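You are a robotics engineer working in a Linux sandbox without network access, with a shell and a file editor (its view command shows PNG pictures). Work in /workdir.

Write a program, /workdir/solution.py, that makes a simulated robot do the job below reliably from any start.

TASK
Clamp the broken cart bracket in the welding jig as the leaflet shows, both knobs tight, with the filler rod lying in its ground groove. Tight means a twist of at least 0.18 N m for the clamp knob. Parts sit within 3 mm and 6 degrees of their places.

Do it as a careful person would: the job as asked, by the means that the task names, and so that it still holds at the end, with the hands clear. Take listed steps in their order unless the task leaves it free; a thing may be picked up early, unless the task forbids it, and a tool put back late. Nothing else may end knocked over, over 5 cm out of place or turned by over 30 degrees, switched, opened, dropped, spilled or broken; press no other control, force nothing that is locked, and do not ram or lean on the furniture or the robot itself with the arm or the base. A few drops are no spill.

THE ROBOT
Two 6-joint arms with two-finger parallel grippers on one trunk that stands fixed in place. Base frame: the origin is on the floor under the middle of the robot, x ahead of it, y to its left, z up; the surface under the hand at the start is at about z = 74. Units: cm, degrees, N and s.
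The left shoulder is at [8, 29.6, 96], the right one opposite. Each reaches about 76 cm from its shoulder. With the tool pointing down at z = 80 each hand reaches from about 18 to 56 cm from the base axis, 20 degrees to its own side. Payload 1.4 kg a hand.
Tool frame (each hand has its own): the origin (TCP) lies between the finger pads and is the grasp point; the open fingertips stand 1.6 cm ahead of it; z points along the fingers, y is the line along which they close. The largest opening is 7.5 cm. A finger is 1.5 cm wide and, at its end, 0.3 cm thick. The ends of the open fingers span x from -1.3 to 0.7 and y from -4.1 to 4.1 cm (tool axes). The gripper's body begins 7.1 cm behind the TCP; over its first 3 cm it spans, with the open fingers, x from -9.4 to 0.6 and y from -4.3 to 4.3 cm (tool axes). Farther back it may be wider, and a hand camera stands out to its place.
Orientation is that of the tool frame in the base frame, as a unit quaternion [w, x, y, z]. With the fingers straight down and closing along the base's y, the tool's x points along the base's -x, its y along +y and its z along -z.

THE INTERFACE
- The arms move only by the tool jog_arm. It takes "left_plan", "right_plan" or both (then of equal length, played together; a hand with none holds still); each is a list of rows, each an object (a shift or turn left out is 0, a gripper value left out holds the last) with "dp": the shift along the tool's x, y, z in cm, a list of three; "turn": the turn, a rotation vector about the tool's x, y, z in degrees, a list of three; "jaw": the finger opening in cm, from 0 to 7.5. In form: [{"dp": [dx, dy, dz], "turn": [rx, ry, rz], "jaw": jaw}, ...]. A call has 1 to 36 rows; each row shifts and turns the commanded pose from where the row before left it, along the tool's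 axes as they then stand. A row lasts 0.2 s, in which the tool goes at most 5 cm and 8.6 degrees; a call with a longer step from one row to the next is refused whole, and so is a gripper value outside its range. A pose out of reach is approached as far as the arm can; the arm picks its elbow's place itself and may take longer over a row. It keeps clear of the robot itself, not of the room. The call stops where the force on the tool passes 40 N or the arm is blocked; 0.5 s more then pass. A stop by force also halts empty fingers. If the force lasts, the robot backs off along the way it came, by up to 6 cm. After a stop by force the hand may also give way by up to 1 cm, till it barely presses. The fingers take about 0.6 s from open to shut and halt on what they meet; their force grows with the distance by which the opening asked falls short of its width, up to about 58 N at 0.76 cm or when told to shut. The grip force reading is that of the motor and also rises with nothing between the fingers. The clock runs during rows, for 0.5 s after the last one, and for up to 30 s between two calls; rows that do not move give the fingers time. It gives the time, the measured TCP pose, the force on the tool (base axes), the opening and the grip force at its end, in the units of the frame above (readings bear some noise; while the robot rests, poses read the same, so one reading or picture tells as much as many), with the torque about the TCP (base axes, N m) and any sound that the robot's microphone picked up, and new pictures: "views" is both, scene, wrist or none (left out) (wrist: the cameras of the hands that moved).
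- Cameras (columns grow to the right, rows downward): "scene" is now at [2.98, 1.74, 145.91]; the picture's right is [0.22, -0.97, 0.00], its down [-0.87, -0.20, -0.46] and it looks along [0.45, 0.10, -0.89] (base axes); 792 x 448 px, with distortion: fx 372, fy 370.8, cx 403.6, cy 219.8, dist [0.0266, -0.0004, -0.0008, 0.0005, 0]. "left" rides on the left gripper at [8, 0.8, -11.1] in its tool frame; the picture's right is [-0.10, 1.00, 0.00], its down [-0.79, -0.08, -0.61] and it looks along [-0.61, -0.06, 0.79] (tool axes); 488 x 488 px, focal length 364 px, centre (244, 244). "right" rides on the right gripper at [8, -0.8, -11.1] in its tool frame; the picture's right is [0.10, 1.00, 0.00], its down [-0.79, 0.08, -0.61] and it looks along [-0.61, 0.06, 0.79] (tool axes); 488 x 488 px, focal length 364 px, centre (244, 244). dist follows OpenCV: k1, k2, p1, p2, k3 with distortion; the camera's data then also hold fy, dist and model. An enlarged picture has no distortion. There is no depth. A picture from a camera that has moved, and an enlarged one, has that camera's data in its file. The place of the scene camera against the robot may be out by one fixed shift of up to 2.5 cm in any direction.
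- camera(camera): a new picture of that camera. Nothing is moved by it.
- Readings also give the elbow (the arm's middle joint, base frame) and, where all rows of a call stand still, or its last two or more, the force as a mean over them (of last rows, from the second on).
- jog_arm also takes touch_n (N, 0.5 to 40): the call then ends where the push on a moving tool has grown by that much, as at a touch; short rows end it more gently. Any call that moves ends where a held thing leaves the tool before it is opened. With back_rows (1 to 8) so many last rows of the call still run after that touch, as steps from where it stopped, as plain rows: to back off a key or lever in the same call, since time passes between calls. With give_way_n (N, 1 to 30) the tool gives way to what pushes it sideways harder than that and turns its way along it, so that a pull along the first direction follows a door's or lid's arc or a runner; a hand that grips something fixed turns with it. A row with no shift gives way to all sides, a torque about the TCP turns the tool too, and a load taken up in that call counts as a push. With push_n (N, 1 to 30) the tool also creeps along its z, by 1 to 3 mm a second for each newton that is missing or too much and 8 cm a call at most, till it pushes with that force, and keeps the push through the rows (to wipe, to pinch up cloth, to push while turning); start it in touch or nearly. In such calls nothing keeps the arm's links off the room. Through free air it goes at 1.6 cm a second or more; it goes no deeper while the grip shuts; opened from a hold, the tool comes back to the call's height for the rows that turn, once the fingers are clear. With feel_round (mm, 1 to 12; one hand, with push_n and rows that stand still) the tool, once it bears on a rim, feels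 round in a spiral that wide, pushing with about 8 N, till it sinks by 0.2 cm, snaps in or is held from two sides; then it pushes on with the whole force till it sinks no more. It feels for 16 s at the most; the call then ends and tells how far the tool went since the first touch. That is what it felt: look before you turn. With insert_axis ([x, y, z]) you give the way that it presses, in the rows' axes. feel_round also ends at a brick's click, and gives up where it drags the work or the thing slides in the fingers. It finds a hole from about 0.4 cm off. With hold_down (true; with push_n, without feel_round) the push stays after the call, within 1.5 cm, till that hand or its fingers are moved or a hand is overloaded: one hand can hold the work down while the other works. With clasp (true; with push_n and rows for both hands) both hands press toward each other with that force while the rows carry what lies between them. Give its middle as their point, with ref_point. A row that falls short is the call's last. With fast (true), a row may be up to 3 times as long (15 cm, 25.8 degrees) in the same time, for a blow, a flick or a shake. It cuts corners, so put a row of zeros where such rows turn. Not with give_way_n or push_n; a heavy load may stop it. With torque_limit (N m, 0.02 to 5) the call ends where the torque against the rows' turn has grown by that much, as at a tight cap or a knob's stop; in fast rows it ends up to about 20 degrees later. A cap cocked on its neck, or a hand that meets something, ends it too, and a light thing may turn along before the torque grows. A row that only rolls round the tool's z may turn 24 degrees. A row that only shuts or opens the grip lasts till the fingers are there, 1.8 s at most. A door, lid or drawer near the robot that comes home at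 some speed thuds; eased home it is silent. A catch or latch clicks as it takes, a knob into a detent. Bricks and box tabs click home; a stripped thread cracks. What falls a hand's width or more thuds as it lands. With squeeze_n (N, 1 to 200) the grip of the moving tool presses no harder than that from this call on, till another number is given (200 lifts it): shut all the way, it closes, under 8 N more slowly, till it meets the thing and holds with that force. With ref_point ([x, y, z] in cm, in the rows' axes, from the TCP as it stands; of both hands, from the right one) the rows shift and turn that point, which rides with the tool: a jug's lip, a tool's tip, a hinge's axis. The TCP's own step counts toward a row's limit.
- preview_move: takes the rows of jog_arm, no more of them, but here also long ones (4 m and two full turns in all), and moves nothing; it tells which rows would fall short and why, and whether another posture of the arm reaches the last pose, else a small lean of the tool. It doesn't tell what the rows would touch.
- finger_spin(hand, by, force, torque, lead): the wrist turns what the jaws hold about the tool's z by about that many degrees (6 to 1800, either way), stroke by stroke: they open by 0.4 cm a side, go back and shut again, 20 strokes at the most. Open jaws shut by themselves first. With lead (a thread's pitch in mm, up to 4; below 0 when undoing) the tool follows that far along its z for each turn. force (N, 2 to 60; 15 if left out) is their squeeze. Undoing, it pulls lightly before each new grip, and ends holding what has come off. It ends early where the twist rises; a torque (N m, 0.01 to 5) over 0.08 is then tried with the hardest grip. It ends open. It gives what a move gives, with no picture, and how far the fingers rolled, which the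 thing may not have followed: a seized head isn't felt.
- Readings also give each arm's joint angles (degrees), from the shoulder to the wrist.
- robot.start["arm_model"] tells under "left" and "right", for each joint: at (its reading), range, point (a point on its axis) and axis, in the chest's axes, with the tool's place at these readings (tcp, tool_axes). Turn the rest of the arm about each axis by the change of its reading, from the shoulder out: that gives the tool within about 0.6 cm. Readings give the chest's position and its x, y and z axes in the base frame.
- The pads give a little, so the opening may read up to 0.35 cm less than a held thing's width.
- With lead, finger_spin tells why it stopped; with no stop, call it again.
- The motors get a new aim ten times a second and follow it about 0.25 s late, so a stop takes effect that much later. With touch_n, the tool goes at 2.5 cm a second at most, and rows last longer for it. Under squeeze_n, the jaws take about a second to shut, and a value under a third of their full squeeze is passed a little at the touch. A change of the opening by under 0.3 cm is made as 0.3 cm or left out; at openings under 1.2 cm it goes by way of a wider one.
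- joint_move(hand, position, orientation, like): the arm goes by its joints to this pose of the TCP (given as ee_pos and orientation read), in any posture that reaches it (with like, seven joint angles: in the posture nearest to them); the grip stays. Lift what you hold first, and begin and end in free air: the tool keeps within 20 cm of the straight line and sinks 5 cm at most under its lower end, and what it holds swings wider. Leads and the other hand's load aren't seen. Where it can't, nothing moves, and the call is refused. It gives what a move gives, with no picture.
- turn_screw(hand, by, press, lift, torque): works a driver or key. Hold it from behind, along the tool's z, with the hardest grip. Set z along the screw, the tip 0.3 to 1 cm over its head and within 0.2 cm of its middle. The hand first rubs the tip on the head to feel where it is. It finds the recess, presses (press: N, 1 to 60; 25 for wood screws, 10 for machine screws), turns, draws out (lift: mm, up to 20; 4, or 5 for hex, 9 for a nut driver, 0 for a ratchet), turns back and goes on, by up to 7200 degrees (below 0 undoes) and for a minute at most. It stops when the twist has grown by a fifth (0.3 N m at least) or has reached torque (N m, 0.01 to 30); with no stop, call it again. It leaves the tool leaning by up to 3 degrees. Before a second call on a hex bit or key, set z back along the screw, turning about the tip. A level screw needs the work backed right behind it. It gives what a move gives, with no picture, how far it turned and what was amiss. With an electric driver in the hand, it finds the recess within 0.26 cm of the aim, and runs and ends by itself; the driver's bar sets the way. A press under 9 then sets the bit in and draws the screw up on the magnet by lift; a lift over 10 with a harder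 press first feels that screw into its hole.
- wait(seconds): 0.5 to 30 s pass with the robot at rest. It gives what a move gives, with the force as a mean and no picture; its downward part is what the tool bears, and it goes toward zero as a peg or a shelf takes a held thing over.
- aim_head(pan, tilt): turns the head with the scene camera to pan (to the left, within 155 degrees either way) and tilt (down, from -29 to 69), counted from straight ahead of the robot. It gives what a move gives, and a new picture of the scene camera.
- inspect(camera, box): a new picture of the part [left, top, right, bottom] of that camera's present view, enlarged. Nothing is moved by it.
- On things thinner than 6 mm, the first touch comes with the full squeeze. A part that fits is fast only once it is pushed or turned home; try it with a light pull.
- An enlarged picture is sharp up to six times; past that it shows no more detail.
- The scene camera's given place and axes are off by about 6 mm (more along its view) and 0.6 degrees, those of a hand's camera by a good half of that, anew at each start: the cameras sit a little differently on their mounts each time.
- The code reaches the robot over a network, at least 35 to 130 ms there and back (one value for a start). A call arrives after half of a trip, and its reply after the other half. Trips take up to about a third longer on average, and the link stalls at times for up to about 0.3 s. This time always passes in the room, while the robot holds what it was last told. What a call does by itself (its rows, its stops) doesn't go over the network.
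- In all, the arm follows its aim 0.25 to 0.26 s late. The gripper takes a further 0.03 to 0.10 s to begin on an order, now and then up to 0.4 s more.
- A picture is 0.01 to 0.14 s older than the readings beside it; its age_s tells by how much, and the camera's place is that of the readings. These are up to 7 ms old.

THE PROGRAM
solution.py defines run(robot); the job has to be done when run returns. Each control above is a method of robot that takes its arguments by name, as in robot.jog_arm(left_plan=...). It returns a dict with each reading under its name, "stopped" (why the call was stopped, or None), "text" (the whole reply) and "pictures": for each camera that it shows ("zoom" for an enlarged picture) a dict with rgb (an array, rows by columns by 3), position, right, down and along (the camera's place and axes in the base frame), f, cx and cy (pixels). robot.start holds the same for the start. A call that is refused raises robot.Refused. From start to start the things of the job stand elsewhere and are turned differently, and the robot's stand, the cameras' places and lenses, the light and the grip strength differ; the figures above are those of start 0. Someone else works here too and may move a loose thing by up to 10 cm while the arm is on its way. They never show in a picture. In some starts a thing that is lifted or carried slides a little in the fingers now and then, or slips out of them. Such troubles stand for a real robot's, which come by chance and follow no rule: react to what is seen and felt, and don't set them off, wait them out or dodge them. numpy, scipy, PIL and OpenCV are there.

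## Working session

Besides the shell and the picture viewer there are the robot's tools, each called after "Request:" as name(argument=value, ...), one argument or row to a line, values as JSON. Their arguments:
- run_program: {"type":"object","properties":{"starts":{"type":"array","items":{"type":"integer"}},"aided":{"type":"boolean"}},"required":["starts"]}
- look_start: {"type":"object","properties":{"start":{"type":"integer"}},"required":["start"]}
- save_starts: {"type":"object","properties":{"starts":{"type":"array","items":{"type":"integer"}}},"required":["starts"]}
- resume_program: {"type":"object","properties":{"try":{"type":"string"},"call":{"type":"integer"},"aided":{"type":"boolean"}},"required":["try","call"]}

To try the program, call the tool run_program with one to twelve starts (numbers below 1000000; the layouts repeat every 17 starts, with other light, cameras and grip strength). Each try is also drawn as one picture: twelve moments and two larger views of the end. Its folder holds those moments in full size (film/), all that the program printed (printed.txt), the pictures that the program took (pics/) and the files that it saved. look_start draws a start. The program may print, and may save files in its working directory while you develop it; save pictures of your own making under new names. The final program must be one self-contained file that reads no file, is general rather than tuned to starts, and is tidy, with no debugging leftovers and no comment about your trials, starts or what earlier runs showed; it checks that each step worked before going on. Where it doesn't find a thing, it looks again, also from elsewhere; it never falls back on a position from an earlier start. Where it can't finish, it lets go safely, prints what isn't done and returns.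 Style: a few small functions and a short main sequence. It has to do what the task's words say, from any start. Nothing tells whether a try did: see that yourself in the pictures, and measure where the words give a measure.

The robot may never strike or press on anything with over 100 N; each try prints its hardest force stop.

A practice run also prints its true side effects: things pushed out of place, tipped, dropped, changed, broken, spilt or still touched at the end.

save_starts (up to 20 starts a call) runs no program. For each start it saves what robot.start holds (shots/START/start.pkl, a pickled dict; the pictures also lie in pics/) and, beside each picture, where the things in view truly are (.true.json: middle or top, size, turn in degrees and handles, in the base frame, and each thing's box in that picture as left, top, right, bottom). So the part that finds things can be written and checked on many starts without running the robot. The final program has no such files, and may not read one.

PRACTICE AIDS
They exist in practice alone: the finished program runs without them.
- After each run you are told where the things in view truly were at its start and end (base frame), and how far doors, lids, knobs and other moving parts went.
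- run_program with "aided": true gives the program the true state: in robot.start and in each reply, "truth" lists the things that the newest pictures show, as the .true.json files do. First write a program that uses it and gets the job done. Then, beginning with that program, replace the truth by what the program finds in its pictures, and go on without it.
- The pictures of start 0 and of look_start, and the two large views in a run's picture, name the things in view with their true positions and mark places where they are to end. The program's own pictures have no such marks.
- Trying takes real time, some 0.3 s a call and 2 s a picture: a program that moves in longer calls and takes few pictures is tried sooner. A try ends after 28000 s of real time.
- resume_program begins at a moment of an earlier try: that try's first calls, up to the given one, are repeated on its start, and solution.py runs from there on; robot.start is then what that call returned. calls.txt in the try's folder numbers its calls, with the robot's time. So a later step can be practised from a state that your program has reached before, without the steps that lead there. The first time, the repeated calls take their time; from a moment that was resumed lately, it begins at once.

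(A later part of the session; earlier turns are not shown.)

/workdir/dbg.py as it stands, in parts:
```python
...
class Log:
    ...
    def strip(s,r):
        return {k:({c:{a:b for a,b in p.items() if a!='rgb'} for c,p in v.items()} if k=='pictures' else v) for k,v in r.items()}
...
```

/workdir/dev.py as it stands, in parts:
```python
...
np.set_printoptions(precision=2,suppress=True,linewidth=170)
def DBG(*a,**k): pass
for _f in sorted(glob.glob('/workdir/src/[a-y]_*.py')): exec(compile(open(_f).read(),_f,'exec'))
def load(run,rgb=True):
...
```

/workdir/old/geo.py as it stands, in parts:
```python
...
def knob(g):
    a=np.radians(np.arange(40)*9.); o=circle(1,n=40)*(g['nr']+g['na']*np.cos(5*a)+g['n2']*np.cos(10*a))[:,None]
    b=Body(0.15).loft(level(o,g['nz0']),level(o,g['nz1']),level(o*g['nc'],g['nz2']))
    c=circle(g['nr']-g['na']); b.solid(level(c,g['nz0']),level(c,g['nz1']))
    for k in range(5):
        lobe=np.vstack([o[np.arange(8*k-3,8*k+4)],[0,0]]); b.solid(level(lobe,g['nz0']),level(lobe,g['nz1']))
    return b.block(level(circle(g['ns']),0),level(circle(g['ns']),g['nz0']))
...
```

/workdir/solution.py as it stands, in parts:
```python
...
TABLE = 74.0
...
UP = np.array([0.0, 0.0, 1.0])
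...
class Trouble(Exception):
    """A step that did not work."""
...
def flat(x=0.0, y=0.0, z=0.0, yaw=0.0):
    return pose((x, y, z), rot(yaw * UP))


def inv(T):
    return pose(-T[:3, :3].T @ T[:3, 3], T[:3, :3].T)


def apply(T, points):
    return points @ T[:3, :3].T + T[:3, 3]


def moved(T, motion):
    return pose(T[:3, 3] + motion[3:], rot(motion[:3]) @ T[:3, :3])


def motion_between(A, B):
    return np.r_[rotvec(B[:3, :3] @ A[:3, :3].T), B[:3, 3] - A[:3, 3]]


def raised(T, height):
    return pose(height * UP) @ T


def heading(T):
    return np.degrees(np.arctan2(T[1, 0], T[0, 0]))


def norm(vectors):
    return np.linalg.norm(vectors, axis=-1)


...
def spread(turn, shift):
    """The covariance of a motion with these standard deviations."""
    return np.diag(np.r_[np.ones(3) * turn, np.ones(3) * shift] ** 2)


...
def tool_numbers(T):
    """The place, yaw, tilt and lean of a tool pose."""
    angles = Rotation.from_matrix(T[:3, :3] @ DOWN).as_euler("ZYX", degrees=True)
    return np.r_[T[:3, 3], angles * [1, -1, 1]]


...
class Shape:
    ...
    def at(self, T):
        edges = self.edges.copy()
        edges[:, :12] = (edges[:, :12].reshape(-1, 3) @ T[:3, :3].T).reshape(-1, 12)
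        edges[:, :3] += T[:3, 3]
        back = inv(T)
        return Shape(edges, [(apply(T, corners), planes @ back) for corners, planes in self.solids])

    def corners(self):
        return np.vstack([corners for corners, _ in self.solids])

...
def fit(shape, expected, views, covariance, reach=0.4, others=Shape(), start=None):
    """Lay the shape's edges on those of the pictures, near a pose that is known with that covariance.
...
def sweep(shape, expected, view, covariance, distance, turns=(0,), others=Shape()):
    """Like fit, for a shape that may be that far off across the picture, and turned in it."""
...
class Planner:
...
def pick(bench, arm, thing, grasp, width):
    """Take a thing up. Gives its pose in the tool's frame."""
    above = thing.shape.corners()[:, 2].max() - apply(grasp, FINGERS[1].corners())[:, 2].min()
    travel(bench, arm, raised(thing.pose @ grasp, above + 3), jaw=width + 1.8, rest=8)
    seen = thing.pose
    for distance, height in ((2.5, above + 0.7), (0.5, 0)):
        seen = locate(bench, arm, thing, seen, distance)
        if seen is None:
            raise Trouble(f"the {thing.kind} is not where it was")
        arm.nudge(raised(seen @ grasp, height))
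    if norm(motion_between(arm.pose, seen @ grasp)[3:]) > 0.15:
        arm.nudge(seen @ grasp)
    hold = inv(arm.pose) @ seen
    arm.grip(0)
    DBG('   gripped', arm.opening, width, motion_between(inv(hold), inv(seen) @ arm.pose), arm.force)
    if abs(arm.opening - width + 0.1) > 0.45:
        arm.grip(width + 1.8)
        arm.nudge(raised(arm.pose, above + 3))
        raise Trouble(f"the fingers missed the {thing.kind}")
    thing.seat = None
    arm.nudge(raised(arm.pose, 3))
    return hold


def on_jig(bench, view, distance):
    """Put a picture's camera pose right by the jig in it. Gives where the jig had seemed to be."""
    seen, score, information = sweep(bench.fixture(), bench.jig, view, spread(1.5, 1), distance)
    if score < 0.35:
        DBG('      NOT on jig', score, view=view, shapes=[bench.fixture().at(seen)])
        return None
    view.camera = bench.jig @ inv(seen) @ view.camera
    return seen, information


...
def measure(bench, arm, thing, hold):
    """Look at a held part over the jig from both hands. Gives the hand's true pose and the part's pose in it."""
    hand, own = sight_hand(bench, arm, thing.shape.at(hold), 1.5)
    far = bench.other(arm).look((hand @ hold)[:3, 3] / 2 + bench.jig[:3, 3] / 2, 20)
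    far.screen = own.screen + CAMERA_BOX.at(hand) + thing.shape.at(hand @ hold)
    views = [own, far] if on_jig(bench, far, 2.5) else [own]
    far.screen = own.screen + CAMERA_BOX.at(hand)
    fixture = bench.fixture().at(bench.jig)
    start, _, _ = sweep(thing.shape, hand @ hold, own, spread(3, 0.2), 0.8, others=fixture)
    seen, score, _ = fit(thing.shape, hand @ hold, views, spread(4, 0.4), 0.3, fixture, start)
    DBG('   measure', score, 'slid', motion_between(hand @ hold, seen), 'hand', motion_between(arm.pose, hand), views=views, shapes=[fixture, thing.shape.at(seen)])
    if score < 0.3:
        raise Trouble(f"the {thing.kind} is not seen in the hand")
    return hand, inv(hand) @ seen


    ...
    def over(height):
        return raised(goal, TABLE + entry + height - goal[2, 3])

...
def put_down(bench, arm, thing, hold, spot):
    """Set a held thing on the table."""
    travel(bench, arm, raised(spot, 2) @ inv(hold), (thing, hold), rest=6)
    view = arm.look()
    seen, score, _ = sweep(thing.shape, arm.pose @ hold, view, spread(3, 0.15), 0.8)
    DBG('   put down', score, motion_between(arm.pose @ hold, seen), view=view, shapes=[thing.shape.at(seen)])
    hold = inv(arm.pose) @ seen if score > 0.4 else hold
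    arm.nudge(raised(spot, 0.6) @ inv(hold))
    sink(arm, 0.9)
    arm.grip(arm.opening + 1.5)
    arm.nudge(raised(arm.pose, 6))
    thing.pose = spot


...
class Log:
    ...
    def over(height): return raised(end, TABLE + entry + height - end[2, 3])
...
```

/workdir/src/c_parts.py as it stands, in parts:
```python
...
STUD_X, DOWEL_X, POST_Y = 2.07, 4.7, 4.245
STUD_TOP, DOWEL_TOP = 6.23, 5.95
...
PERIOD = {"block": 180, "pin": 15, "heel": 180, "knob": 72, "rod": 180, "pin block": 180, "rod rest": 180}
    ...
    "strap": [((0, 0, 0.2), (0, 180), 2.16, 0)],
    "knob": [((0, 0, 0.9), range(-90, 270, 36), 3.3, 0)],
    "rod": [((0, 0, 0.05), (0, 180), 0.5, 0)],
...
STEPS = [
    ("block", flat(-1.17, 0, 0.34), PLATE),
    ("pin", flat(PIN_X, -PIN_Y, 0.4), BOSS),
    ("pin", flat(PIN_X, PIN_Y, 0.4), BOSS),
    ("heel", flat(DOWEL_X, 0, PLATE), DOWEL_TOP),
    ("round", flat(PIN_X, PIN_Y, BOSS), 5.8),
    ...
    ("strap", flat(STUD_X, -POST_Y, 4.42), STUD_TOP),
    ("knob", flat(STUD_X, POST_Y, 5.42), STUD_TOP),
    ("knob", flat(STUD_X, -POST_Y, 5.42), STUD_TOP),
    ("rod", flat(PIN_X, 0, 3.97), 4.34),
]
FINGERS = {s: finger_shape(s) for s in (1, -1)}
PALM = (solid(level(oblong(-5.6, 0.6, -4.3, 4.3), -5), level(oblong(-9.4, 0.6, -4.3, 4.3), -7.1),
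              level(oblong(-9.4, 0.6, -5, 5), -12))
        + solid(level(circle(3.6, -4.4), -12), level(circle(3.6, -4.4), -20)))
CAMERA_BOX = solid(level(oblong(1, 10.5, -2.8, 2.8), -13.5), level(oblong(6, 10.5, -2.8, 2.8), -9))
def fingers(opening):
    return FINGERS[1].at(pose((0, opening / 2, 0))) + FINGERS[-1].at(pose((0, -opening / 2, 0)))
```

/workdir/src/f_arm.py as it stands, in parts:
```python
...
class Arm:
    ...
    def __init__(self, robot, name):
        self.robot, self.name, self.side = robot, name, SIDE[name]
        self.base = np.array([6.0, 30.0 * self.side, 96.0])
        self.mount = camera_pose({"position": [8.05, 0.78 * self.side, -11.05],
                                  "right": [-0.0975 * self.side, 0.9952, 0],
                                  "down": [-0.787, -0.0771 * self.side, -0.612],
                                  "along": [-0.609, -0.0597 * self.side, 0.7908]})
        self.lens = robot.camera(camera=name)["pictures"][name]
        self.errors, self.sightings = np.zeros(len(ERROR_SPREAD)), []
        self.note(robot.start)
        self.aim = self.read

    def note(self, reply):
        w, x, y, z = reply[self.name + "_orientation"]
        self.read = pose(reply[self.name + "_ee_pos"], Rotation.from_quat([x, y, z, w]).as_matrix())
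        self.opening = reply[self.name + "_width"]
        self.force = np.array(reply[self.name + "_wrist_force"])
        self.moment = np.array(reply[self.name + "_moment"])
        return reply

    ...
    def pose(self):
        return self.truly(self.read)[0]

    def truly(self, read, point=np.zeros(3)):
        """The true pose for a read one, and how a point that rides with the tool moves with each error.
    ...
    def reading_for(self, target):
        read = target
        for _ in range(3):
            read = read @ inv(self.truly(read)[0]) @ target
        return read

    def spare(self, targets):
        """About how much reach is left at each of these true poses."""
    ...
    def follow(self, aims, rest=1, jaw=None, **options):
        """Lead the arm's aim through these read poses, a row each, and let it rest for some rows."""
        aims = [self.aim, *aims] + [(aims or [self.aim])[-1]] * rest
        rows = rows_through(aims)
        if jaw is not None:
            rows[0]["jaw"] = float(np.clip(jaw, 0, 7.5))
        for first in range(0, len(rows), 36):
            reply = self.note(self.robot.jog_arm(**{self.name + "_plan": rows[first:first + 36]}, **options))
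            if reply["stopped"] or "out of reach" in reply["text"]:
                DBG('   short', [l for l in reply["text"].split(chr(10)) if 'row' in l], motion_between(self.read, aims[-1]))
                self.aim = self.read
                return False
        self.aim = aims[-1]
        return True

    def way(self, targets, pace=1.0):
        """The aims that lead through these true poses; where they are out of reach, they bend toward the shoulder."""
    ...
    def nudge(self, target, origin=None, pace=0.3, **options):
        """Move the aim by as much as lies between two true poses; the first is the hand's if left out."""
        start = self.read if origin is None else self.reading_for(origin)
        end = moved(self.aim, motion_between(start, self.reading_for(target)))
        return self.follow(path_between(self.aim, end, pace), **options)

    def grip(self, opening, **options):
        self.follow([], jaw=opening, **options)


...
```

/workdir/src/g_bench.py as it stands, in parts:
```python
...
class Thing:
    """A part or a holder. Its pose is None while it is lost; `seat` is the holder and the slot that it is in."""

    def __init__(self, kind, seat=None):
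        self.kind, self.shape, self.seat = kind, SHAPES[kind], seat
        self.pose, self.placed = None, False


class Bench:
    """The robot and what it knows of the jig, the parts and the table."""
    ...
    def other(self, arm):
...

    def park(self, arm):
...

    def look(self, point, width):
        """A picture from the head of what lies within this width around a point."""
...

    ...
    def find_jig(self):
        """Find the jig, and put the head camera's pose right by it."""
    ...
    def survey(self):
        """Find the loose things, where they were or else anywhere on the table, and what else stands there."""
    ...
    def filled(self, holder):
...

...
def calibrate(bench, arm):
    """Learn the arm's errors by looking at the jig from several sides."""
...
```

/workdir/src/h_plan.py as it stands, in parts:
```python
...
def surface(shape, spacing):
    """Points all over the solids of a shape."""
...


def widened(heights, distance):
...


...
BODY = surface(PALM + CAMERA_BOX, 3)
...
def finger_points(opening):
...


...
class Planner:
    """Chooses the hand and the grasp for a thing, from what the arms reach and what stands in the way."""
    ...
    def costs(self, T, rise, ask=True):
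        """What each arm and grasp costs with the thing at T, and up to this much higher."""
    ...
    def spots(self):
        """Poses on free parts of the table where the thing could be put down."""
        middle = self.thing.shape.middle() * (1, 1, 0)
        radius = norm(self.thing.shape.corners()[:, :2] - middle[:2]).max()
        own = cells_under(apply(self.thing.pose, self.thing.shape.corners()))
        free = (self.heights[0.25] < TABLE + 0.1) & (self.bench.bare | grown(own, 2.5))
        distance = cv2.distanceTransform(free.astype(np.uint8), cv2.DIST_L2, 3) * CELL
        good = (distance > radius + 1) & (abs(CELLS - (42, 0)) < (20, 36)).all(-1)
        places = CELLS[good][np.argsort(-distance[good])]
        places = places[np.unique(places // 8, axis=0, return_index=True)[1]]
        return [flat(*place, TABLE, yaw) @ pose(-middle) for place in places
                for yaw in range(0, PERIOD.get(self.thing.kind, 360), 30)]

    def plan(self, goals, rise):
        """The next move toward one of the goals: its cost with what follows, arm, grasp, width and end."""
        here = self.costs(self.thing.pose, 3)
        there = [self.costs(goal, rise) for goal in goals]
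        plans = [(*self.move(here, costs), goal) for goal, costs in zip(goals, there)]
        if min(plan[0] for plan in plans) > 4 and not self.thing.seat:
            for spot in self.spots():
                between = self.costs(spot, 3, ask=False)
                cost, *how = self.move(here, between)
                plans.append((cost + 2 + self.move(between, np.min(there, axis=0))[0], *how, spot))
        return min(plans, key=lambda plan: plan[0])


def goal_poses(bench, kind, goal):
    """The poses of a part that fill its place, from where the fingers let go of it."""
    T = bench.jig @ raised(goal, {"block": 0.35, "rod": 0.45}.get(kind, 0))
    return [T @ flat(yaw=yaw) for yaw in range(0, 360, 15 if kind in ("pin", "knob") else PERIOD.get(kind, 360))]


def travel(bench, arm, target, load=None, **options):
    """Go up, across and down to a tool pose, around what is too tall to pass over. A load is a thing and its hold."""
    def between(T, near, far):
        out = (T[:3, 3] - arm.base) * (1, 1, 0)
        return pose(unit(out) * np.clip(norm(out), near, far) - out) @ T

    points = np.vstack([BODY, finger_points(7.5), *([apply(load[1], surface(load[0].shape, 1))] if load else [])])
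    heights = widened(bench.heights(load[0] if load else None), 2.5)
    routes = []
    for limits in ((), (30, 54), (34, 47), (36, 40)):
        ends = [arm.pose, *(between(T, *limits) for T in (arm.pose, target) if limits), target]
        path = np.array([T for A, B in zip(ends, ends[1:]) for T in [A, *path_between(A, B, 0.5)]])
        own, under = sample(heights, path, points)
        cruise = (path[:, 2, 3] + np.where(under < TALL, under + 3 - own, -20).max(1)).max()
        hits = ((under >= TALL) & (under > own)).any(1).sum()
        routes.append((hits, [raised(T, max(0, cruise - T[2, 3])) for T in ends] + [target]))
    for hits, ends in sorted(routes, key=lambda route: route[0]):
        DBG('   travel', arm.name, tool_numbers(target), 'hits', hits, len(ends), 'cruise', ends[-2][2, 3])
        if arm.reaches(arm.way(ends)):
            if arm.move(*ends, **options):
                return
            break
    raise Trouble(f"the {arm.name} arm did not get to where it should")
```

```bash
cd /workdir && cp -r src old/src_ctx3 && python3 - <<'E'
import re
def sub(f,a,b,n=1):
    s=open(f).read(); assert a in s,(f,a); open(f,'w').write(s.replace(a,b) if n==0 else s.replace(a,b,n))
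# steps: release heights
sub('src/c_parts.py','''    ("knob", flat(STUD_X, POST_Y, 5.42), STUD_TOP),
    ("knob", flat(STUD_X, -POST_Y, 5.42), STUD_TOP),''','''    ("knob", flat(STUD_X, POST_Y, 5.45), STUD_TOP),
    ("knob", flat(STUD_X, -POST_Y, 5.45), STUD_TOP),''')
sub('src/c_parts.py','''FINGERS = {s''','''RELEASE = {"block": 0.35, "knob": 0.65, "rod": 0.45}    # how far over its place the hand stops lowering a part
STROKE, PITCH = 72, 0.125                               # a knob's turn from lobe to lobe, and its thread
FINGERS = {s''')
sub('src/c_parts.py','(0, 0, 0.9), range(-90, 270, 36)','(0, 0, 1.0), range(-90, 270, 36)')
sub('src/h_plan.py','''    T = bench.jig @ raised(goal, {"block": 0.35, "rod": 0.45}.get(kind, 0))
    return [T @ flat(yaw=yaw) for yaw in range(0, 360, 15 if kind in ("pin", "knob") else PERIOD.get(kind, 360))]''','''    yaws = range(0, 36, 12) if kind == "knob" else range(0, 360, PERIOD.get(kind, 360))
    return [bench.jig @ raised(goal, RELEASE.get(kind, 0)) @ flat(yaw=yaw) for yaw in yaws]''')
sub('src/h_plan.py','''        there = [self.costs(goal, rise) for goal in goals]''','''        turns = (0, -STROKE / 2, -STROKE) if self.thing.kind == "knob" else (0,)
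        there = [np.max([self.costs(goal @ flat(yaw=turn), rise) for turn in turns], axis=0) for goal in goals]''')
# load handling
sub('src/f_arm.py','''        self.note(robot.start)
        self.aim = self.read
''','''        self.note(robot.start)
        self.aim, self.load = self.read, None
''')
sub('src/f_arm.py','''            if reply["stopped"] or "out of reach" in reply["text"]:
''','''            if self.load and ("left the tool" in (reply["stopped"] or "") or self.opening < self.load.width / 2):
                DBG('   DROP', self.load.kind, self.opening, tool_numbers(self.pose))
                self.load.pose, self.load, self.aim = None, None, self.read
                raise Trouble("a part slipped out of the fingers")
            if reply["stopped"] or "out of reach" in reply["text"]:
''')
sub('src/f_arm.py','''        self.follow([], jaw=opening, **options)
''','''        self.load = None
        self.follow([], jaw=opening, **options)
''')
sub('src/g_bench.py','''    """A part or a holder. Its pose is None while it is lost; `seat` is the holder and the slot that it is in."""
''','''    """A part or a holder. Its pose is None while it is lost; `seat` is the holder and the slot that it is in.

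    In a hand, `hold` is its pose in the tool's frame and `width` the opening of the fingers.
    """
''')
sub('src/g_bench.py','''        self.pose, self.placed = None, False
''','''        self.pose, self.placed, self.hold, self.width = None, False, None, None
''')
s=open('src/h_plan.py').read()
s=s.replace('''def travel(bench, arm, target, load=None, **options):
    """Go up, across and down to a tool pose, around what is too tall to pass over. A load is a thing and its hold."""''','''def travel(bench, arm, target, **options):
    """Go up, across and down to a tool pose, around what is too tall to pass over."""''')
s=s.replace('''    points = np.vstack([BODY, finger_points(7.5), *([apply(load[1], surface(load[0].shape, 1))] if load else [])])
    heights = widened(bench.heights(load[0] if load else None), 2.5)''','''    load = [apply(arm.load.hold, surface(arm.load.shape, 1))] if arm.load else []
    points, heights = np.vstack([BODY, finger_points(7.5), *load]), widened(bench.heights(arm.load), 2.5)''')
open('src/h_plan.py','w').write(s)
E
cat > src/i_handle.py <<'E'
# ---------------------------------------------------------------- picking up and putting in

def locate(bench, arm, thing, expected, distance):
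    """Where a thing shows from the hand, found by way of its holder if it is in one."""
    slot, shape = (thing.seat[1], bench.filled(thing.seat[0])) if thing.seat else (np.eye(4), thing.shape)
    view = arm.look()
    turns = (-8, 0, 8) if distance > 1 else (0,)
    seen, score, _ = sweep(shape, expected @ inv(slot), view, spread([0.7, 0.7, 3], distance / 2), distance, turns)
    DBG('   locate', thing.kind, score, motion_between(expected, seen @ slot), view=view, shapes=[shape.at(seen)])
    if score < 0.4:
        raise Trouble(f"the {thing.kind} is not where it was")
    if thing.seat:
        seen, _, _ = fit(thing.shape, seen @ slot, [view], spread(1, 0.05), 0.2, thing.seat[0].shape.at(seen))
    return seen


def approach(bench, arm, thing, grasp, opening):
    """Bring the hand to a pose in a thing's frame, by sight. Gives the thing's pose."""
    above = thing.shape.corners()[:, 2].max() - apply(grasp, FINGERS[1].corners())[:, 2].min()
    travel(bench, arm, raised(thing.pose @ grasp, above + 3), jaw=opening, rest=8)
    seen = thing.pose
    for distance, height in ((2.5, above + 0.7), (0.5, 0)):
        seen = locate(bench, arm, thing, seen, distance)
        arm.nudge(raised(seen @ grasp, height))
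    if norm(motion_between(arm.pose, seen @ grasp)[3:]) > 0.15:
        arm.nudge(seen @ grasp)
    return seen


def pick(bench, arm, thing, grasp, width):
    seen = approach(bench, arm, thing, grasp, width + 1.8)
    thing.hold = inv(arm.pose) @ seen
    arm.grip(0)
    DBG('   gripped', arm.opening, width, motion_between(inv(thing.hold), inv(seen) @ arm.pose), arm.force)
    if abs(arm.opening - width + 0.1) > min(0.45, 0.6 * width):
        arm.grip(width + 1.8)
        raise Trouble(f"the fingers missed the {thing.kind}")
    arm.load, thing.width, thing.seat = thing, arm.opening, None
    arm.nudge(raised(arm.pose, 3))


def on_jig(bench, view, distance):
    """Put a picture's camera pose right by the jig in it. Gives whether the jig was seen."""
    seen, score, _ = sweep(bench.fixture(), bench.jig, view, spread(1.5, 1), distance)
    if score > 0.35:
        view.camera = bench.jig @ inv(seen) @ view.camera
    else: DBG('      NOT on jig', score, view=view, shapes=[bench.fixture().at(seen)])
    return score > 0.35


def sight_hand(bench, arm, distance=0.5):
    """The true pose of a hand over the jig, and the picture that shows it."""
    view = arm.look()
    if arm.load:
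        view.screen += arm.load.shape.at(arm.pose @ arm.load.hold)
    on_jig(bench, view, distance)
    hand = view.camera @ inv(arm.mount)
    view.screen = (fingers(arm.opening) + PALM).at(hand)
    return hand, view


def measure(bench, arm):
    """Look at a held part over the jig from both hands, to learn its hold. Gives its true pose."""
    thing = arm.load
    hand, own = sight_hand(bench, arm, 1.5)
    expected, fixture = hand @ thing.hold, bench.fixture().at(bench.jig)
    far = bench.other(arm).look(expected[:3, 3] / 2 + bench.jig[:3, 3] / 2, 20)
    far.screen = own.screen + CAMERA_BOX.at(hand) + thing.shape.at(expected)
    views = [own, far] if on_jig(bench, far, 2.5) else [own]
    far.screen = own.screen + CAMERA_BOX.at(hand)
    start, _, _ = sweep(thing.shape, expected, own, spread(3, 0.2), 0.8, others=fixture)
    seen, score, _ = fit(thing.shape, expected, views, spread(4, 0.4), 0.3, fixture, start)
    DBG('   measure', score, 'slid', motion_between(expected, seen), 'hand', motion_between(arm.pose, hand), views=views, shapes=[fixture, thing.shape.at(seen)])
    if score < 0.3:
        raise Trouble(f"the {thing.kind} is not seen in the hand")
    thing.hold = inv(hand) @ seen
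    return seen


def held_pose(bench, arm):
    return sight_hand(bench, arm)[0] @ arm.load.hold


def line_up(bench, arm, target):
    """Bring a held part to a pose over the jig. Gives its true pose."""
    thing, seen = arm.load, measure(bench, arm)
    lever = 0.5 * norm(thing.shape.corners()[:, :2]).max()
    for k in range(8):
        miss = motion_between(seen, target)
        miss[2] *= PERIOD.get(thing.kind, 360) > 90
        off = norm(miss[3:5]) + lever * np.radians(abs(miss[2]))
        DBG('      miss', miss, off)
        if off < 0.05 + 0.01 * k and abs(miss[5]) < 0.25 and norm(miss[:2]) < 0.8:
            break
        gain = 1 if norm(miss[3:]) > 0.5 else np.r_[0.7, 0.7, 0.8, 0.8, 0.8, 0.4]
        arm.nudge(arm.pose @ thing.hold @ inv(seen) @ moved(seen, gain * miss) @ inv(thing.hold))
        seen = held_pose(bench, arm)
    return seen


def sink(arm, depth):
    """Lower the aim slowly. Gives how far the hand sank."""
    start = arm.pose
    arm.nudge(raised(start, -depth), start, pace=0.1)
    DBG('      sink', depth, motion_between(start, arm.pose), arm.force, arm.moment)
    return start[2, 3] - arm.pose[2, 3]


def enter(bench, arm, goal, entry):
    """Start a held part into its place, which it meets this far over the goal. Gives its true pose."""
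    travel(bench, arm, raised(goal, entry + 2.5) @ inv(arm.load.hold), rest=8)
    for _ in range(3):
        seen = line_up(bench, arm, raised(goal, entry + 0.4))
        sink(arm, seen[2, 3] - goal[2, 3] - max(entry - 0.7, -0.25))
        seen = held_pose(bench, arm)
        DBG('      at', motion_between(raised(goal, entry), seen))
        if seen[2, 3] - goal[2, 3] < max(entry - 0.3, 0.25):
            return seen
        arm.nudge(raised(arm.pose, 2.5))
    raise Trouble(f"the {arm.load.kind} does not go in")


def place(bench, arm, goal, entry):
    depth = enter(bench, arm, goal, entry)[2, 3] - goal[2, 3] + 0.1
    steps, lag = int(np.ceil(depth / 0.8)), 0
    for _ in range(steps):
        lag += depth / steps - sink(arm, depth / steps)
        if lag > 0.6:
            break
    DBG('      down', motion_between(goal, held_pose(bench, arm)))
    arm.grip(arm.opening + 0.9)


def put_down(bench, arm, spot):
    """Set a held thing on the table."""
    thing = arm.load
    travel(bench, arm, raised(spot, 2) @ inv(thing.hold), rest=6)
    view = arm.look()
    seen, score, _ = sweep(thing.shape, arm.pose @ thing.hold, view, spread(3, 0.15), 0.8)
    DBG('   put down', score, motion_between(arm.pose @ thing.hold, seen), view=view, shapes=[thing.shape.at(seen)])
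    if score > 0.4:
        thing.hold = inv(arm.pose) @ seen
    arm.nudge(raised(spot, 0.6) @ inv(thing.hold))
    sink(arm, 0.9)
    arm.grip(arm.opening + 1.5)
    thing.pose = spot
E
cat > src/j_knob.py <<'E'
# ---------------------------------------------------------------- the knobs

TIGHT = 0.36    # N m as read: twice what is asked, since the joints' friction shows in the reading


def swing(arm, seat, grasp, start, end, **options):
    """Turn the hand about the axis of a knob, following its thread."""
    angles = np.linspace(start, end, int(abs(end - start) / 7) + 2)[1:]
    aims = [arm.reading_for(seat @ flat(z=PITCH * angle / 360, yaw=angle) @ grasp) for angle in angles]
    done = arm.follow([arm.aim, *aims], **options)
    DBG('      swing', round(start), round(end), done, arm.force, arm.moment, arm.opening)
    return done


def start_thread(bench, arm, goal, entry):
    """Set a held knob on its stud and turn it, till it holds against a light pull."""
    for _ in range(3):
        enter(bench, arm, goal, entry)
        hold = arm.load.hold
        seat = flat(*(arm.truly(arm.aim)[0] @ hold)[:3, 3], heading(arm.pose @ hold))
        swing(arm, seat, inv(hold), 0, -STROKE)
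        if sink(arm, -1.2) > -0.45:
            sink(arm, 0.9)
            return swing(arm, seat, inv(hold), -STROKE, 0, jaw=5)
    raise Trouble("the knob does not take its thread")


def sight_knob(bench, arm, knob):
    """Measure how far a knob is screwed on. Gives its pose as the arm has to take it."""
    hand, view = sight_hand(bench, arm)
    seen, score, _ = fit(knob.shape, knob.pose, [view], spread([0.3, 0.3, 8], [0.02, 0.02, 0.2]), 0.3)
    DBG('   knob', score, motion_between(knob.pose, seen), seen[2, 3] - TABLE, view=view, shapes=[knob.shape.at(seen)])
    if score < 0.3:
        raise Trouble("the knob is not on its stud")
    knob.pose = flat(*knob.pose[:2, 3], seen[2, 3], heading(seen))
    return arm.pose @ inv(hand) @ knob.pose


def turn_knob(arm, seat, grasp):
    """One stroke, in small steps from where the twist rises. Gives whether the knob is tight."""
    if swing(arm, seat, grasp, 0, -STROKE - 1, jaw=0, torque_limit=0.25):
        return False
    for angle in np.arange(heading(inv(seat) @ arm.pose @ inv(grasp)), 4 - STROKE, -6):
        swing(arm, seat, grasp, angle, angle - 6, rest=3)
        if arm.moment[2] > TIGHT:
            return True
    return False


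def tighten(bench, arm, knob, grasp):
    for stroke in range(50):
        if stroke % 5 == 0:
            seat = sight_knob(bench, arm, knob)
            arm.nudge(seat @ grasp)
            arm.aim = arm.reading_for(seat @ grasp)
        if turn_knob(arm, seat, grasp):
            knob.pose = knob.pose @ flat(yaw=heading(inv(seat) @ arm.pose @ inv(grasp)))
            return arm.grip(5)
        swing(arm, seat, grasp, -STROKE, 0, jaw=5)
        seat, knob.pose = (raised(T, -PITCH * STROKE / 360) for T in (seat, knob.pose))
    raise Trouble("the knob does not get tight")
E
cat > src/k_main.py <<'E'
# ---------------------------------------------------------------- the job

def withdraw(bench, arm):
    arm.nudge(raised(arm.pose, 7))
    bench.park(arm)


def seated(bench, arm, thing, goal):
    """Whether a part shows in its place, to the head and to the other hand."""
    middle, fixture = bench.jig[:3, 3] + 2 * UP, bench.fixture().at(bench.jig)
    views = [view for view in (bench.other(arm).look(middle, 20), bench.look(middle, 19)) if on_jig(bench, view, 2.5)]
    seen, score, _ = fit(thing.shape, goal, views, spread(2, 0.3), 0.5, fixture)
    off = motion_between(goal, seen)
    DBG('SEATED', thing.kind, score, off, views=views, shapes=[fixture, thing.shape.at(seen)])
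    return score > 0.45 and norm(off[3:]) < 0.28 and norm(off[:2]) < 4


def advance(bench, kind, goal, entry):
    """Make the best next move for a step of the leaflet. Gives whether the step is done."""
    bench.survey()
    goals = goal_poses(bench, kind, goal)
    entry += TABLE - goals[0][2, 3]
    things = [thing for thing in bench.things if thing.kind == kind and not thing.placed and thing.pose is not None]
    if not things:
        raise Trouble(f"no {kind} is to be seen")
    plans = [(*Planner(bench, thing).plan(goals, entry + 1.5), thing) for thing in things]
    cost, arm, grasp, width, end, thing = min(plans, key=lambda plan: plan[0])
    DBG('STEP', kind, arm.name, cost, tool_numbers(thing.pose @ grasp), tool_numbers(end @ grasp))
    if cost == np.inf:
        raise Trouble(f"the {kind} is out of reach")
    pick(bench, arm, thing, grasp, width)
    if end[2, 3] < TABLE + 0.1:
        put_down(bench, arm, end)
        withdraw(bench, arm)
        return False
    if kind == "knob":
        start_thread(bench, arm, end, entry)
        thing.pose = end
        tighten(bench, arm, thing, grasp)
    else:
        place(bench, arm, end, entry)
    withdraw(bench, arm)
    thing.pose = bench.jig @ goal if kind != "knob" else flat(*(bench.jig @ goal)[:3, 3], heading(thing.pose))
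    thing.placed = seated(bench, arm, thing, thing.pose)
    return thing.placed


def recover(bench):
    """Set down what a hand still holds, and bring both hands out of the way."""
    for arm in bench.arms:
        if arm.load:
            planner, hold = Planner(bench, arm.load), arm.load.hold
            spots = [spot for spot in planner.spots() if arm.spare([spot @ inv(hold)])[0] > 2]
            put_down(bench, arm, min(spots, key=lambda spot: norm(motion_between(spot, arm.pose @ hold) * [.1, .1, .1, 1, 1, 1])))
        if arm.pose[2, 3] < 100:
            withdraw(bench, arm)


def carry_out(bench, step):
    troubles = 0
    for _ in range(12):
        try:
            if advance(bench, *step):
                return
        except Trouble as trouble:
            DBG('TROUBLE', trouble)
            troubles += 1
            recover(bench)
            if troubles > 2:
                raise
    raise Trouble(f"the {step[0]} does not get into its place")


@logged
def run(robot):
    bench = Bench(robot)
    for arm in bench.arms:
        bench.park(arm)
    bench.find_jig()
    for arm in bench.arms:
        calibrate(bench, arm)
        bench.park(arm)
    for number, step in enumerate(STEPS):
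        try:
            carry_out(bench, step)
        except Trouble as trouble:
            print(f"Not done, since {trouble}:", ", ".join(kind for kind, _, _ in STEPS[number:]))
            return
    print("Done.")
E
python3 - <<'E'
s=open('/workdir/src/j_knob.py').read()
s=s.replace('''            sink(arm, 0.9)
            return swing''','''            sink(arm, 0.9)
            arm.grip(5)
            return swing''').replace("swing(arm, seat, inv(hold), -STROKE, 0, jaw=5)","swing(arm, seat, inv(hold), -STROKE, 0)")
open('/workdir/src/j_knob.py','w').write(s)
E
cat > build.py <<'E'
import glob,sys
parts=[open(f).read().strip('\n') for f in sorted(glob.glob('src/[a-y]_*.py'))]
extra=[open(f).read() for f in sys.argv[1:]]
open('solution.py','w').write('\n\n\n'.join(parts[:1]+[open('dbg.py').read()]+parts[1:]+extra).rstrip('\n')+'\n')
E
sed -i 's/^def DBG(\*a,\*\*k): pass/def DBG(*a,**k): pass\ndef logged(f): return f/' dev.py
python3 build.py && python3 -c "import solution"
```

```text
(no output)
```

Request:
run_program(
  starts=[5,15,6,14,4,11],
)

```text
start 5: the program ran to its end; ended at 1041 s after 832 calls; force stops 0; side effects: none; picture: runs/020_start5/film.png
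truly, at the start (base frame, cm): backing block middle [25.7, 26.8, 75.0], turned -3.0 degrees; heel bar middle [57.4, -0.5, 75.4], turned 73.0 degrees; locating pin middle [59.5, 37.1, 77.2], turned -77.0 degrees; locating pin middle [60.5, 32.8, 77.2], turned -77.0 degrees; round bracket half middle [55.4, 19.0, 75.0], turned -78.0 degrees; square bracket half middle [38.3, -21.2, 75.0], turned 45.0 degrees; clamp strap middle [38.1, 44.5, 74.5], turned -131.0 degrees; clamp strap middle [27.1, 37.2, 74.5], turned 117.0 degrees; filler rod middle [26.2, -12.9, 75.6], turned -122.0 degrees; clamp knob middle [48.3, -22.2, 75.1], turned 141.0 degrees; clamp knob middle [29.5, 6.1, 75.1], turned -144.0 degrees; rod rest middle [26.2, -12.9, 74.8], turned -122.0 degrees; pin block middle [60.0, 34.9, 75.1], turned -77.0 degrees
truly, at the end (base frame, cm): backing block middle [42.5, 6.9, 75.4], turned 90.0 degrees; heel bar middle [48.3, 6.9, 77.0], turned 90.0 degrees; locating pin middle [42.5, -1.5, 77.1], turned -136.0 degrees; locating pin middle [42.5, 15.5, 77.1], turned -91.0 degrees; round bracket half middle [42.6, 12.4, 77.4], turned -90.0 degrees; square bracket half middle [42.6, 1.5, 77.4], turned -90.0 degrees; clamp strap middle [45.4, 2.8, 78.9], turned -90.0 degrees; clamp strap middle [45.4, 11.2, 78.9], turned -90.0 degrees; filler rod middle [42.3, 7.0, 78.3], turned -91.0 degrees; clamp knob middle [45.7, 2.9, 80.5], turned 78.0 degrees; clamp knob middle [45.6, 11.2, 80.5], turned 156.0 degrees; drink holder middle [27.5, -43.8, 76.8], turned -90.0 degrees; console lid middle [36.5, -39.5, 75.2], turned -90.0 degrees; rod rest middle [26.2, -12.9, 74.8], turned -122.0 degrees; ball cup middle [44.5, -35.5, 75.1], turned -90.0 degrees; stem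 cap middle [26.5, -55.5, 74.7], turned -90.0 degrees
Done.

start 15: the program ran to its end; ended at 636 s after 619 calls; force stops 0; side effects: none; picture: runs/020_start15/film.png
truly, at the start (base frame, cm): backing block middle [37.3, 20.6, 75.0], turned -6.0 degrees; heel bar middle [28.1, -33.4, 75.4], turned 13.0 degrees; locating pin middle [58.6, 19.6, 77.2], turned -70.0 degrees; round bracket half middle [28.9, -1.4, 75.0], turned -77.0 degrees; square bracket half middle [28.5, -43.7, 75.0], turned -166.0 degrees; clamp strap middle [29.8, 10.1, 74.5], turned -171.0 degrees; clamp strap middle [43.2, 11.0, 74.5], turned -59.0 degrees; filler rod middle [26.6, -19.5, 75.6], turned -68.0 degrees; clamp knob middle [29.9, -11.7, 75.1], turned 1.0 degrees; clamp knob middle [51.8, -34.0, 75.1], turned 97.0 degrees; rod rest middle [26.6, -19.5, 74.8], turned -68.0 degrees; pin block middle [57.8, 21.7, 75.1], turned -70.0 degrees
truly, at the end (base frame, cm): backing block middle [42.5, -8.0, 75.4], turned 90.0 degrees; heel bar middle [48.3, -8.0, 77.0], turned 90.0 degrees; locating pin middle [42.5, -16.5, 77.1], turned -105.0 degrees; locating pin middle [42.5, 0.5, 77.1], turned -105.0 degrees; round bracket half middle [28.9, -1.4, 75.0], turned -77.0 degrees; square bracket half middle [28.5, -43.7, 75.0], turned -166.0 degrees; clamp strap middle [29.8, 10.1, 74.5], turned -171.0 degrees; clamp strap middle [43.2, 11.0, 74.5], turned -59.0 degrees; filler rod middle [26.6, -19.5, 75.6], turned -68.0 degrees; clamp knob middle [29.9, -11.7, 75.1], turned 1.0 degrees; clamp knob middle [51.8, -34.0, 75.1], turned 97.0 degrees; rod rest middle [26.6, -19.5, 74.8], turned -68.0 degrees; drink holder middle [27.5, -58.8, 76.8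], turned -90.0 degrees; console lid middle [36.5, -54.5, 75.2], turned -90.0 degrees; ball cup middle [44.5, -50.5, 75.1], turned -90.0 degrees
Not done, since the heel does not get into its place: heel, round, square, strap, strap, knob, knob, rod

start 6: the program ran to its end; ended at 660 s after 565 calls; force stops 0; side effects: none; picture: runs/020_start6/film.png
truly, at the start (base frame, cm): backing block middle [39.9, 23.0, 75.0], turned -91.0 degrees; heel bar middle [55.5, -23.6, 75.4], turned 105.0 degrees; locating pin middle [51.7, 16.1, 77.2], turned -104.0 degrees; locating pin middle [50.6, 11.8, 77.2], turned -104.0 degrees; round bracket half middle [52.1, 38.1, 75.0], turned -153.0 degrees; square bracket half middle [45.1, -40.6, 75.0], turned 52.0 degrees; clamp strap middle [55.5, 1.6, 74.5], turned 85.0 degrees; clamp strap middle [32.2, 7.4, 74.5], turned 5.0 degrees; filler rod middle [29.1, -24.7, 75.6], turned -126.0 degrees; clamp knob middle [27.7, -2.8, 75.1], turned -72.0 degrees; clamp knob middle [55.7, -6.6, 75.1], turned 178.0 degrees; drink holder middle [27.5, -58.8, 76.8], turned -90.0 degrees; console lid middle [36.5, -54.5, 75.2], turned -90.0 degrees; ball cup middle [44.5, -50.5, 75.1], turned -90.0 degrees; rod rest middle [29.1, -24.7, 74.8], turned -126.0 degrees; pin block middle [51.2, 14.0, 75.1], turned -104.0 degrees
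truly, at the end (base frame, cm): backing block middle [42.5, -8.1, 75.4], turned -90.0 degrees; heel bar middle [48.3, -8.0, 77.0], turned -90.0 degrees; locating pin middle [42.5, -16.6, 77.1], turned -152.0 degrees; locating pin middle [42.5, 0.5, 77.1], turned -120.0 degrees; round bracket half middle [52.1, 38.1, 75.0], turned -153.0 degrees; square bracket half middle [45.1, -40.6, 75.0], turned 52.0 degrees; clamp strap middle [55.5, 1.6, 74.5], turned 85.0 degrees; clamp strap middle [32.2, 7.4, 74.5], turned 5.0 degrees; filler rod middle [29.1, -24.7, 75.6], turned -126.0 degrees; clamp knob middle [27.7, -2.8, 75.1], turned -72.0 degrees; clamp knob middle [55.7, -6.6, 75.1], turned 178.0 degrees; rod rest middle [29.1, -24.7, 74.8], turned -126.0 degrees; drink holder middle [27.5, -58.8, 76.8], turned -90.0 degrees; console lid middle [36.5, -54.5, 75.2], turned -90.0 degrees; ball cup middle [44.5, -50.5, 75.1], turned -90.0 degrees
Not done, since the heel does not get into its place: heel, round, square, strap, strap, knob, knob, rod

start 14: the program ran to its end; ended at 994 s after 775 calls; force stops 0; side effects: none; picture: runs/020_start14/film.png
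truly, at the start (base frame, cm): backing block middle [58.1, 13.4, 75.0], turned -37.0 degrees; heel bar middle [57.2, -38.7, 75.4], turned 91.0 degrees; locating pin middle [55.2, 26.6, 77.2], turned -101.0 degrees; locating pin middle [54.4, 22.3, 77.2], turned -101.0 degrees; round bracket half middle [39.9, 11.9, 75.0], turned 130.0 degrees; square bracket half middle [50.8, -28.1, 75.0], turned -105.0 degrees; clamp strap middle [44.5, 23.2, 74.5], turned -145.0 degrees; clamp strap middle [32.9, 25.4, 74.5], turned -29.0 degrees; filler rod middle [35.8, -12.9, 75.6], turned -59.0 degrees; clamp knob middle [46.6, -42.8, 75.1], turned 67.0 degrees; clamp knob middle [31.2, -35.7, 75.1], turned 71.0 degrees; rod rest middle [35.8, -12.9, 74.8], turned -59.0 degrees; pin block middle [54.8, 24.4, 75.1], turned -101.0 degrees
truly, at the end (base frame, cm): backing block middle [47.5, -8.0, 75.4], turned -89.0 degrees; heel bar middle [53.3, -8.0, 77.0], turned -90.0 degrees; locating pin middle [47.5, -16.6, 77.1], turned -150.0 degrees; locating pin middle [47.5, 0.4, 77.1], turned -120.0 degrees; round bracket half middle [47.5, -2.7, 77.4], turned -90.0 degrees; square bracket half middle [47.6, -13.6, 77.4], turned -90.0 degrees; clamp strap middle [50.3, -3.9, 78.9], turned -90.0 degrees; clamp strap middle [50.4, -12.2, 78.9], turned -89.0 degrees; filler rod middle [47.8, -7.5, 78.6], turned -90.0 degrees; clamp knob middle [50.8, -3.8, 80.5], turned 12.0 degrees; clamp knob middle [50.8, -12.3, 80.5], turned -62.0 degrees; rod rest middle [35.8, -12.9, 74.8], turned -59.0 degrees; drink holder middle [32.5, -58.8, 76.8], turned -90.0 degrees; console lid middle [41.5, -54.5, 75.2], turned -90.0 degrees
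Done.

start 4: the program ran to its end; ended at 812 s after 802 calls; force stops 0; side effects: none; picture: runs/020_start4/film.png
truly, at the start (base frame, cm): backing block middle [55.0, 4.5, 75.0], turned 25.0 degrees; heel bar middle [54.0, -21.5, 75.4], turned -29.0 degrees; locating pin middle [44.4, 18.7, 77.2], turned -71.0 degrees; locating pin middle [45.9, 14.6, 77.2], turned -71.0 degrees; round bracket half middle [30.9, 22.4, 75.0], turned -78.0 degrees; square bracket half middle [37.2, -33.4, 75.0], turned -15.0 degrees; clamp strap middle [28.7, 35.7, 74.5], turned 123.0 degrees; clamp strap middle [33.3, -1.0, 74.5], turned 19.0 degrees; filler rod middle [34.0, -21.1, 75.6], turned -65.0 degrees; clamp knob middle [43.0, -24.3, 75.1], turned -128.0 degrees; clamp knob middle [31.1, -9.6, 75.1], turned -7.0 degrees; drink holder middle [27.5, -53.8, 76.8], turned -90.0 degrees; console lid middle [36.5, -49.5, 75.2], turned -90.0 degrees; ball cup middle [44.5, -45.5, 75.1], turned -90.0 degrees; pin block middle [45.2, 16.7, 75.1], turned -71.0 degrees; ball cup middle [44.5, -52.1, 75.1], turned -90.0 degrees
truly, at the end (base frame, cm): backing block middle [42.5, -3.0, 75.4], turned 90.0 degrees; heel bar middle [48.3, -3.0, 77.0], turned 90.0 degrees; locating pin middle [42.5, -11.5, 77.1], turned -105.0 degrees; locating pin middle [42.5, 5.5, 77.1], turned -75.0 degrees; round bracket half middle [30.9, 22.4, 75.0], turned -78.0 degrees; square bracket half middle [37.2, -33.4, 75.0], turned -15.0 degrees; clamp strap middle [28.7, 35.7, 74.5], turned 123.0 degrees; clamp strap middle [33.3, -1.0, 74.5], turned 19.0 degrees; filler rod middle [34.0, -21.1, 75.6], turned -65.0 degrees; clamp knob middle [43.0, -24.3,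 75.1], turned -128.0 degrees; clamp knob middle [31.1, -9.6, 75.1], turned -7.0 degrees; rod rest middle [34.0, -21.1, 74.8], turned -65.0 degrees; drink holder middle [27.5, -53.8, 76.8], turned -90.0 degrees; console lid middle [36.5, -49.5, 75.2], turned -90.0 degrees; ball cup middle [44.5, -45.5, 75.1], turned -90.0 degrees; pin block middle [45.2, 16.7, 75.1], turned -71.0 degrees
Not done, since the heel does not get into its place: heel, round, square, strap, strap, knob, knob, rod

start 11: the program ran to its end; ended at 396 s after 388 calls; force stops 0; side effects: none; picture: runs/020_start11/film.png
truly, at the start (base frame, cm): backing block middle [56.1, 3.5, 75.0], turned 56.0 degrees; heel bar middle [27.4, 9.0, 75.4], turned 59.0 degrees; locating pin middle [57.3, 38.2, 77.2], turned -113.0 degrees; round bracket half middle [31.6, 32.8, 75.0], turned -129.0 degrees; square bracket half middle [30.0, -25.2, 75.0], turned -112.0 degrees; clamp strap middle [35.0, 12.7, 74.5], turned 9.0 degrees; clamp strap middle [47.0, 25.8, 74.5], turned -53.0 degrees; filler rod middle [34.7, -9.5, 75.6], turned -64.0 degrees; clamp knob middle [24.8, -15.5, 75.1], turned -101.0 degrees; clamp knob middle [53.0, -19.9, 75.1], turned -7.0 degrees; rod rest middle [34.7, -9.5, 74.8], turned -64.0 degrees; pin block middle [58.1, 40.2, 75.1], turned -113.0 degrees; ball cup middle [44.5, -35.5, 75.1], turned -90.0 degrees; console lid middle [36.5, -39.5, 75.2], turned -90.0 degrees; drink holder middle [27.5, -43.8, 76.8], turned -90.0 degrees
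truly, at the end (base frame, cm): backing block middle [42.5, 7.0, 75.4], turned 90.0 degrees; heel bar middle [48.3, 7.0, 77.0], turned 90.0 degrees; locating pin middle [42.5, 15.5, 77.1], turned -135.0 degrees; locating pin middle [42.5, -1.5, 77.1], turned -165.0 degrees; round bracket half middle [42.5, 12.4, 77.4], turned -91.0 degrees; square bracket half middle [42.5, 1.5, 77.4], turned -90.0 degrees; clamp strap middle [35.0, 12.7, 74.5], turned 9.0 degrees; clamp strap middle [45.4, 11.2, 78.9], turned -90.0 degrees; filler rod middle [34.7, -9.5, 75.6], turned -64.0 degrees; clamp knob middle [24.8, -15.5, 75.1], turned -101.0 degrees; clamp knob middle [53.0, -19.9, 75.1], turned -7.0 degrees; drink holder middle [27.5, -43.8, 76.8], turned -90.0 degrees; console lid middle [36.5, -39.5, 75.2], turned -90.0 degrees; ball cup middle [44.5, -35.5, 75.1], turned -90.0 degrees; stem cap middle [26.5, -55.5, 74.7], turned -90.0 degrees; ball cup middle [44.5, -42.1, 75.1], turned -90.0 degrees
Not done, since the strap is out of reach: strap, knob, knob, rod
```

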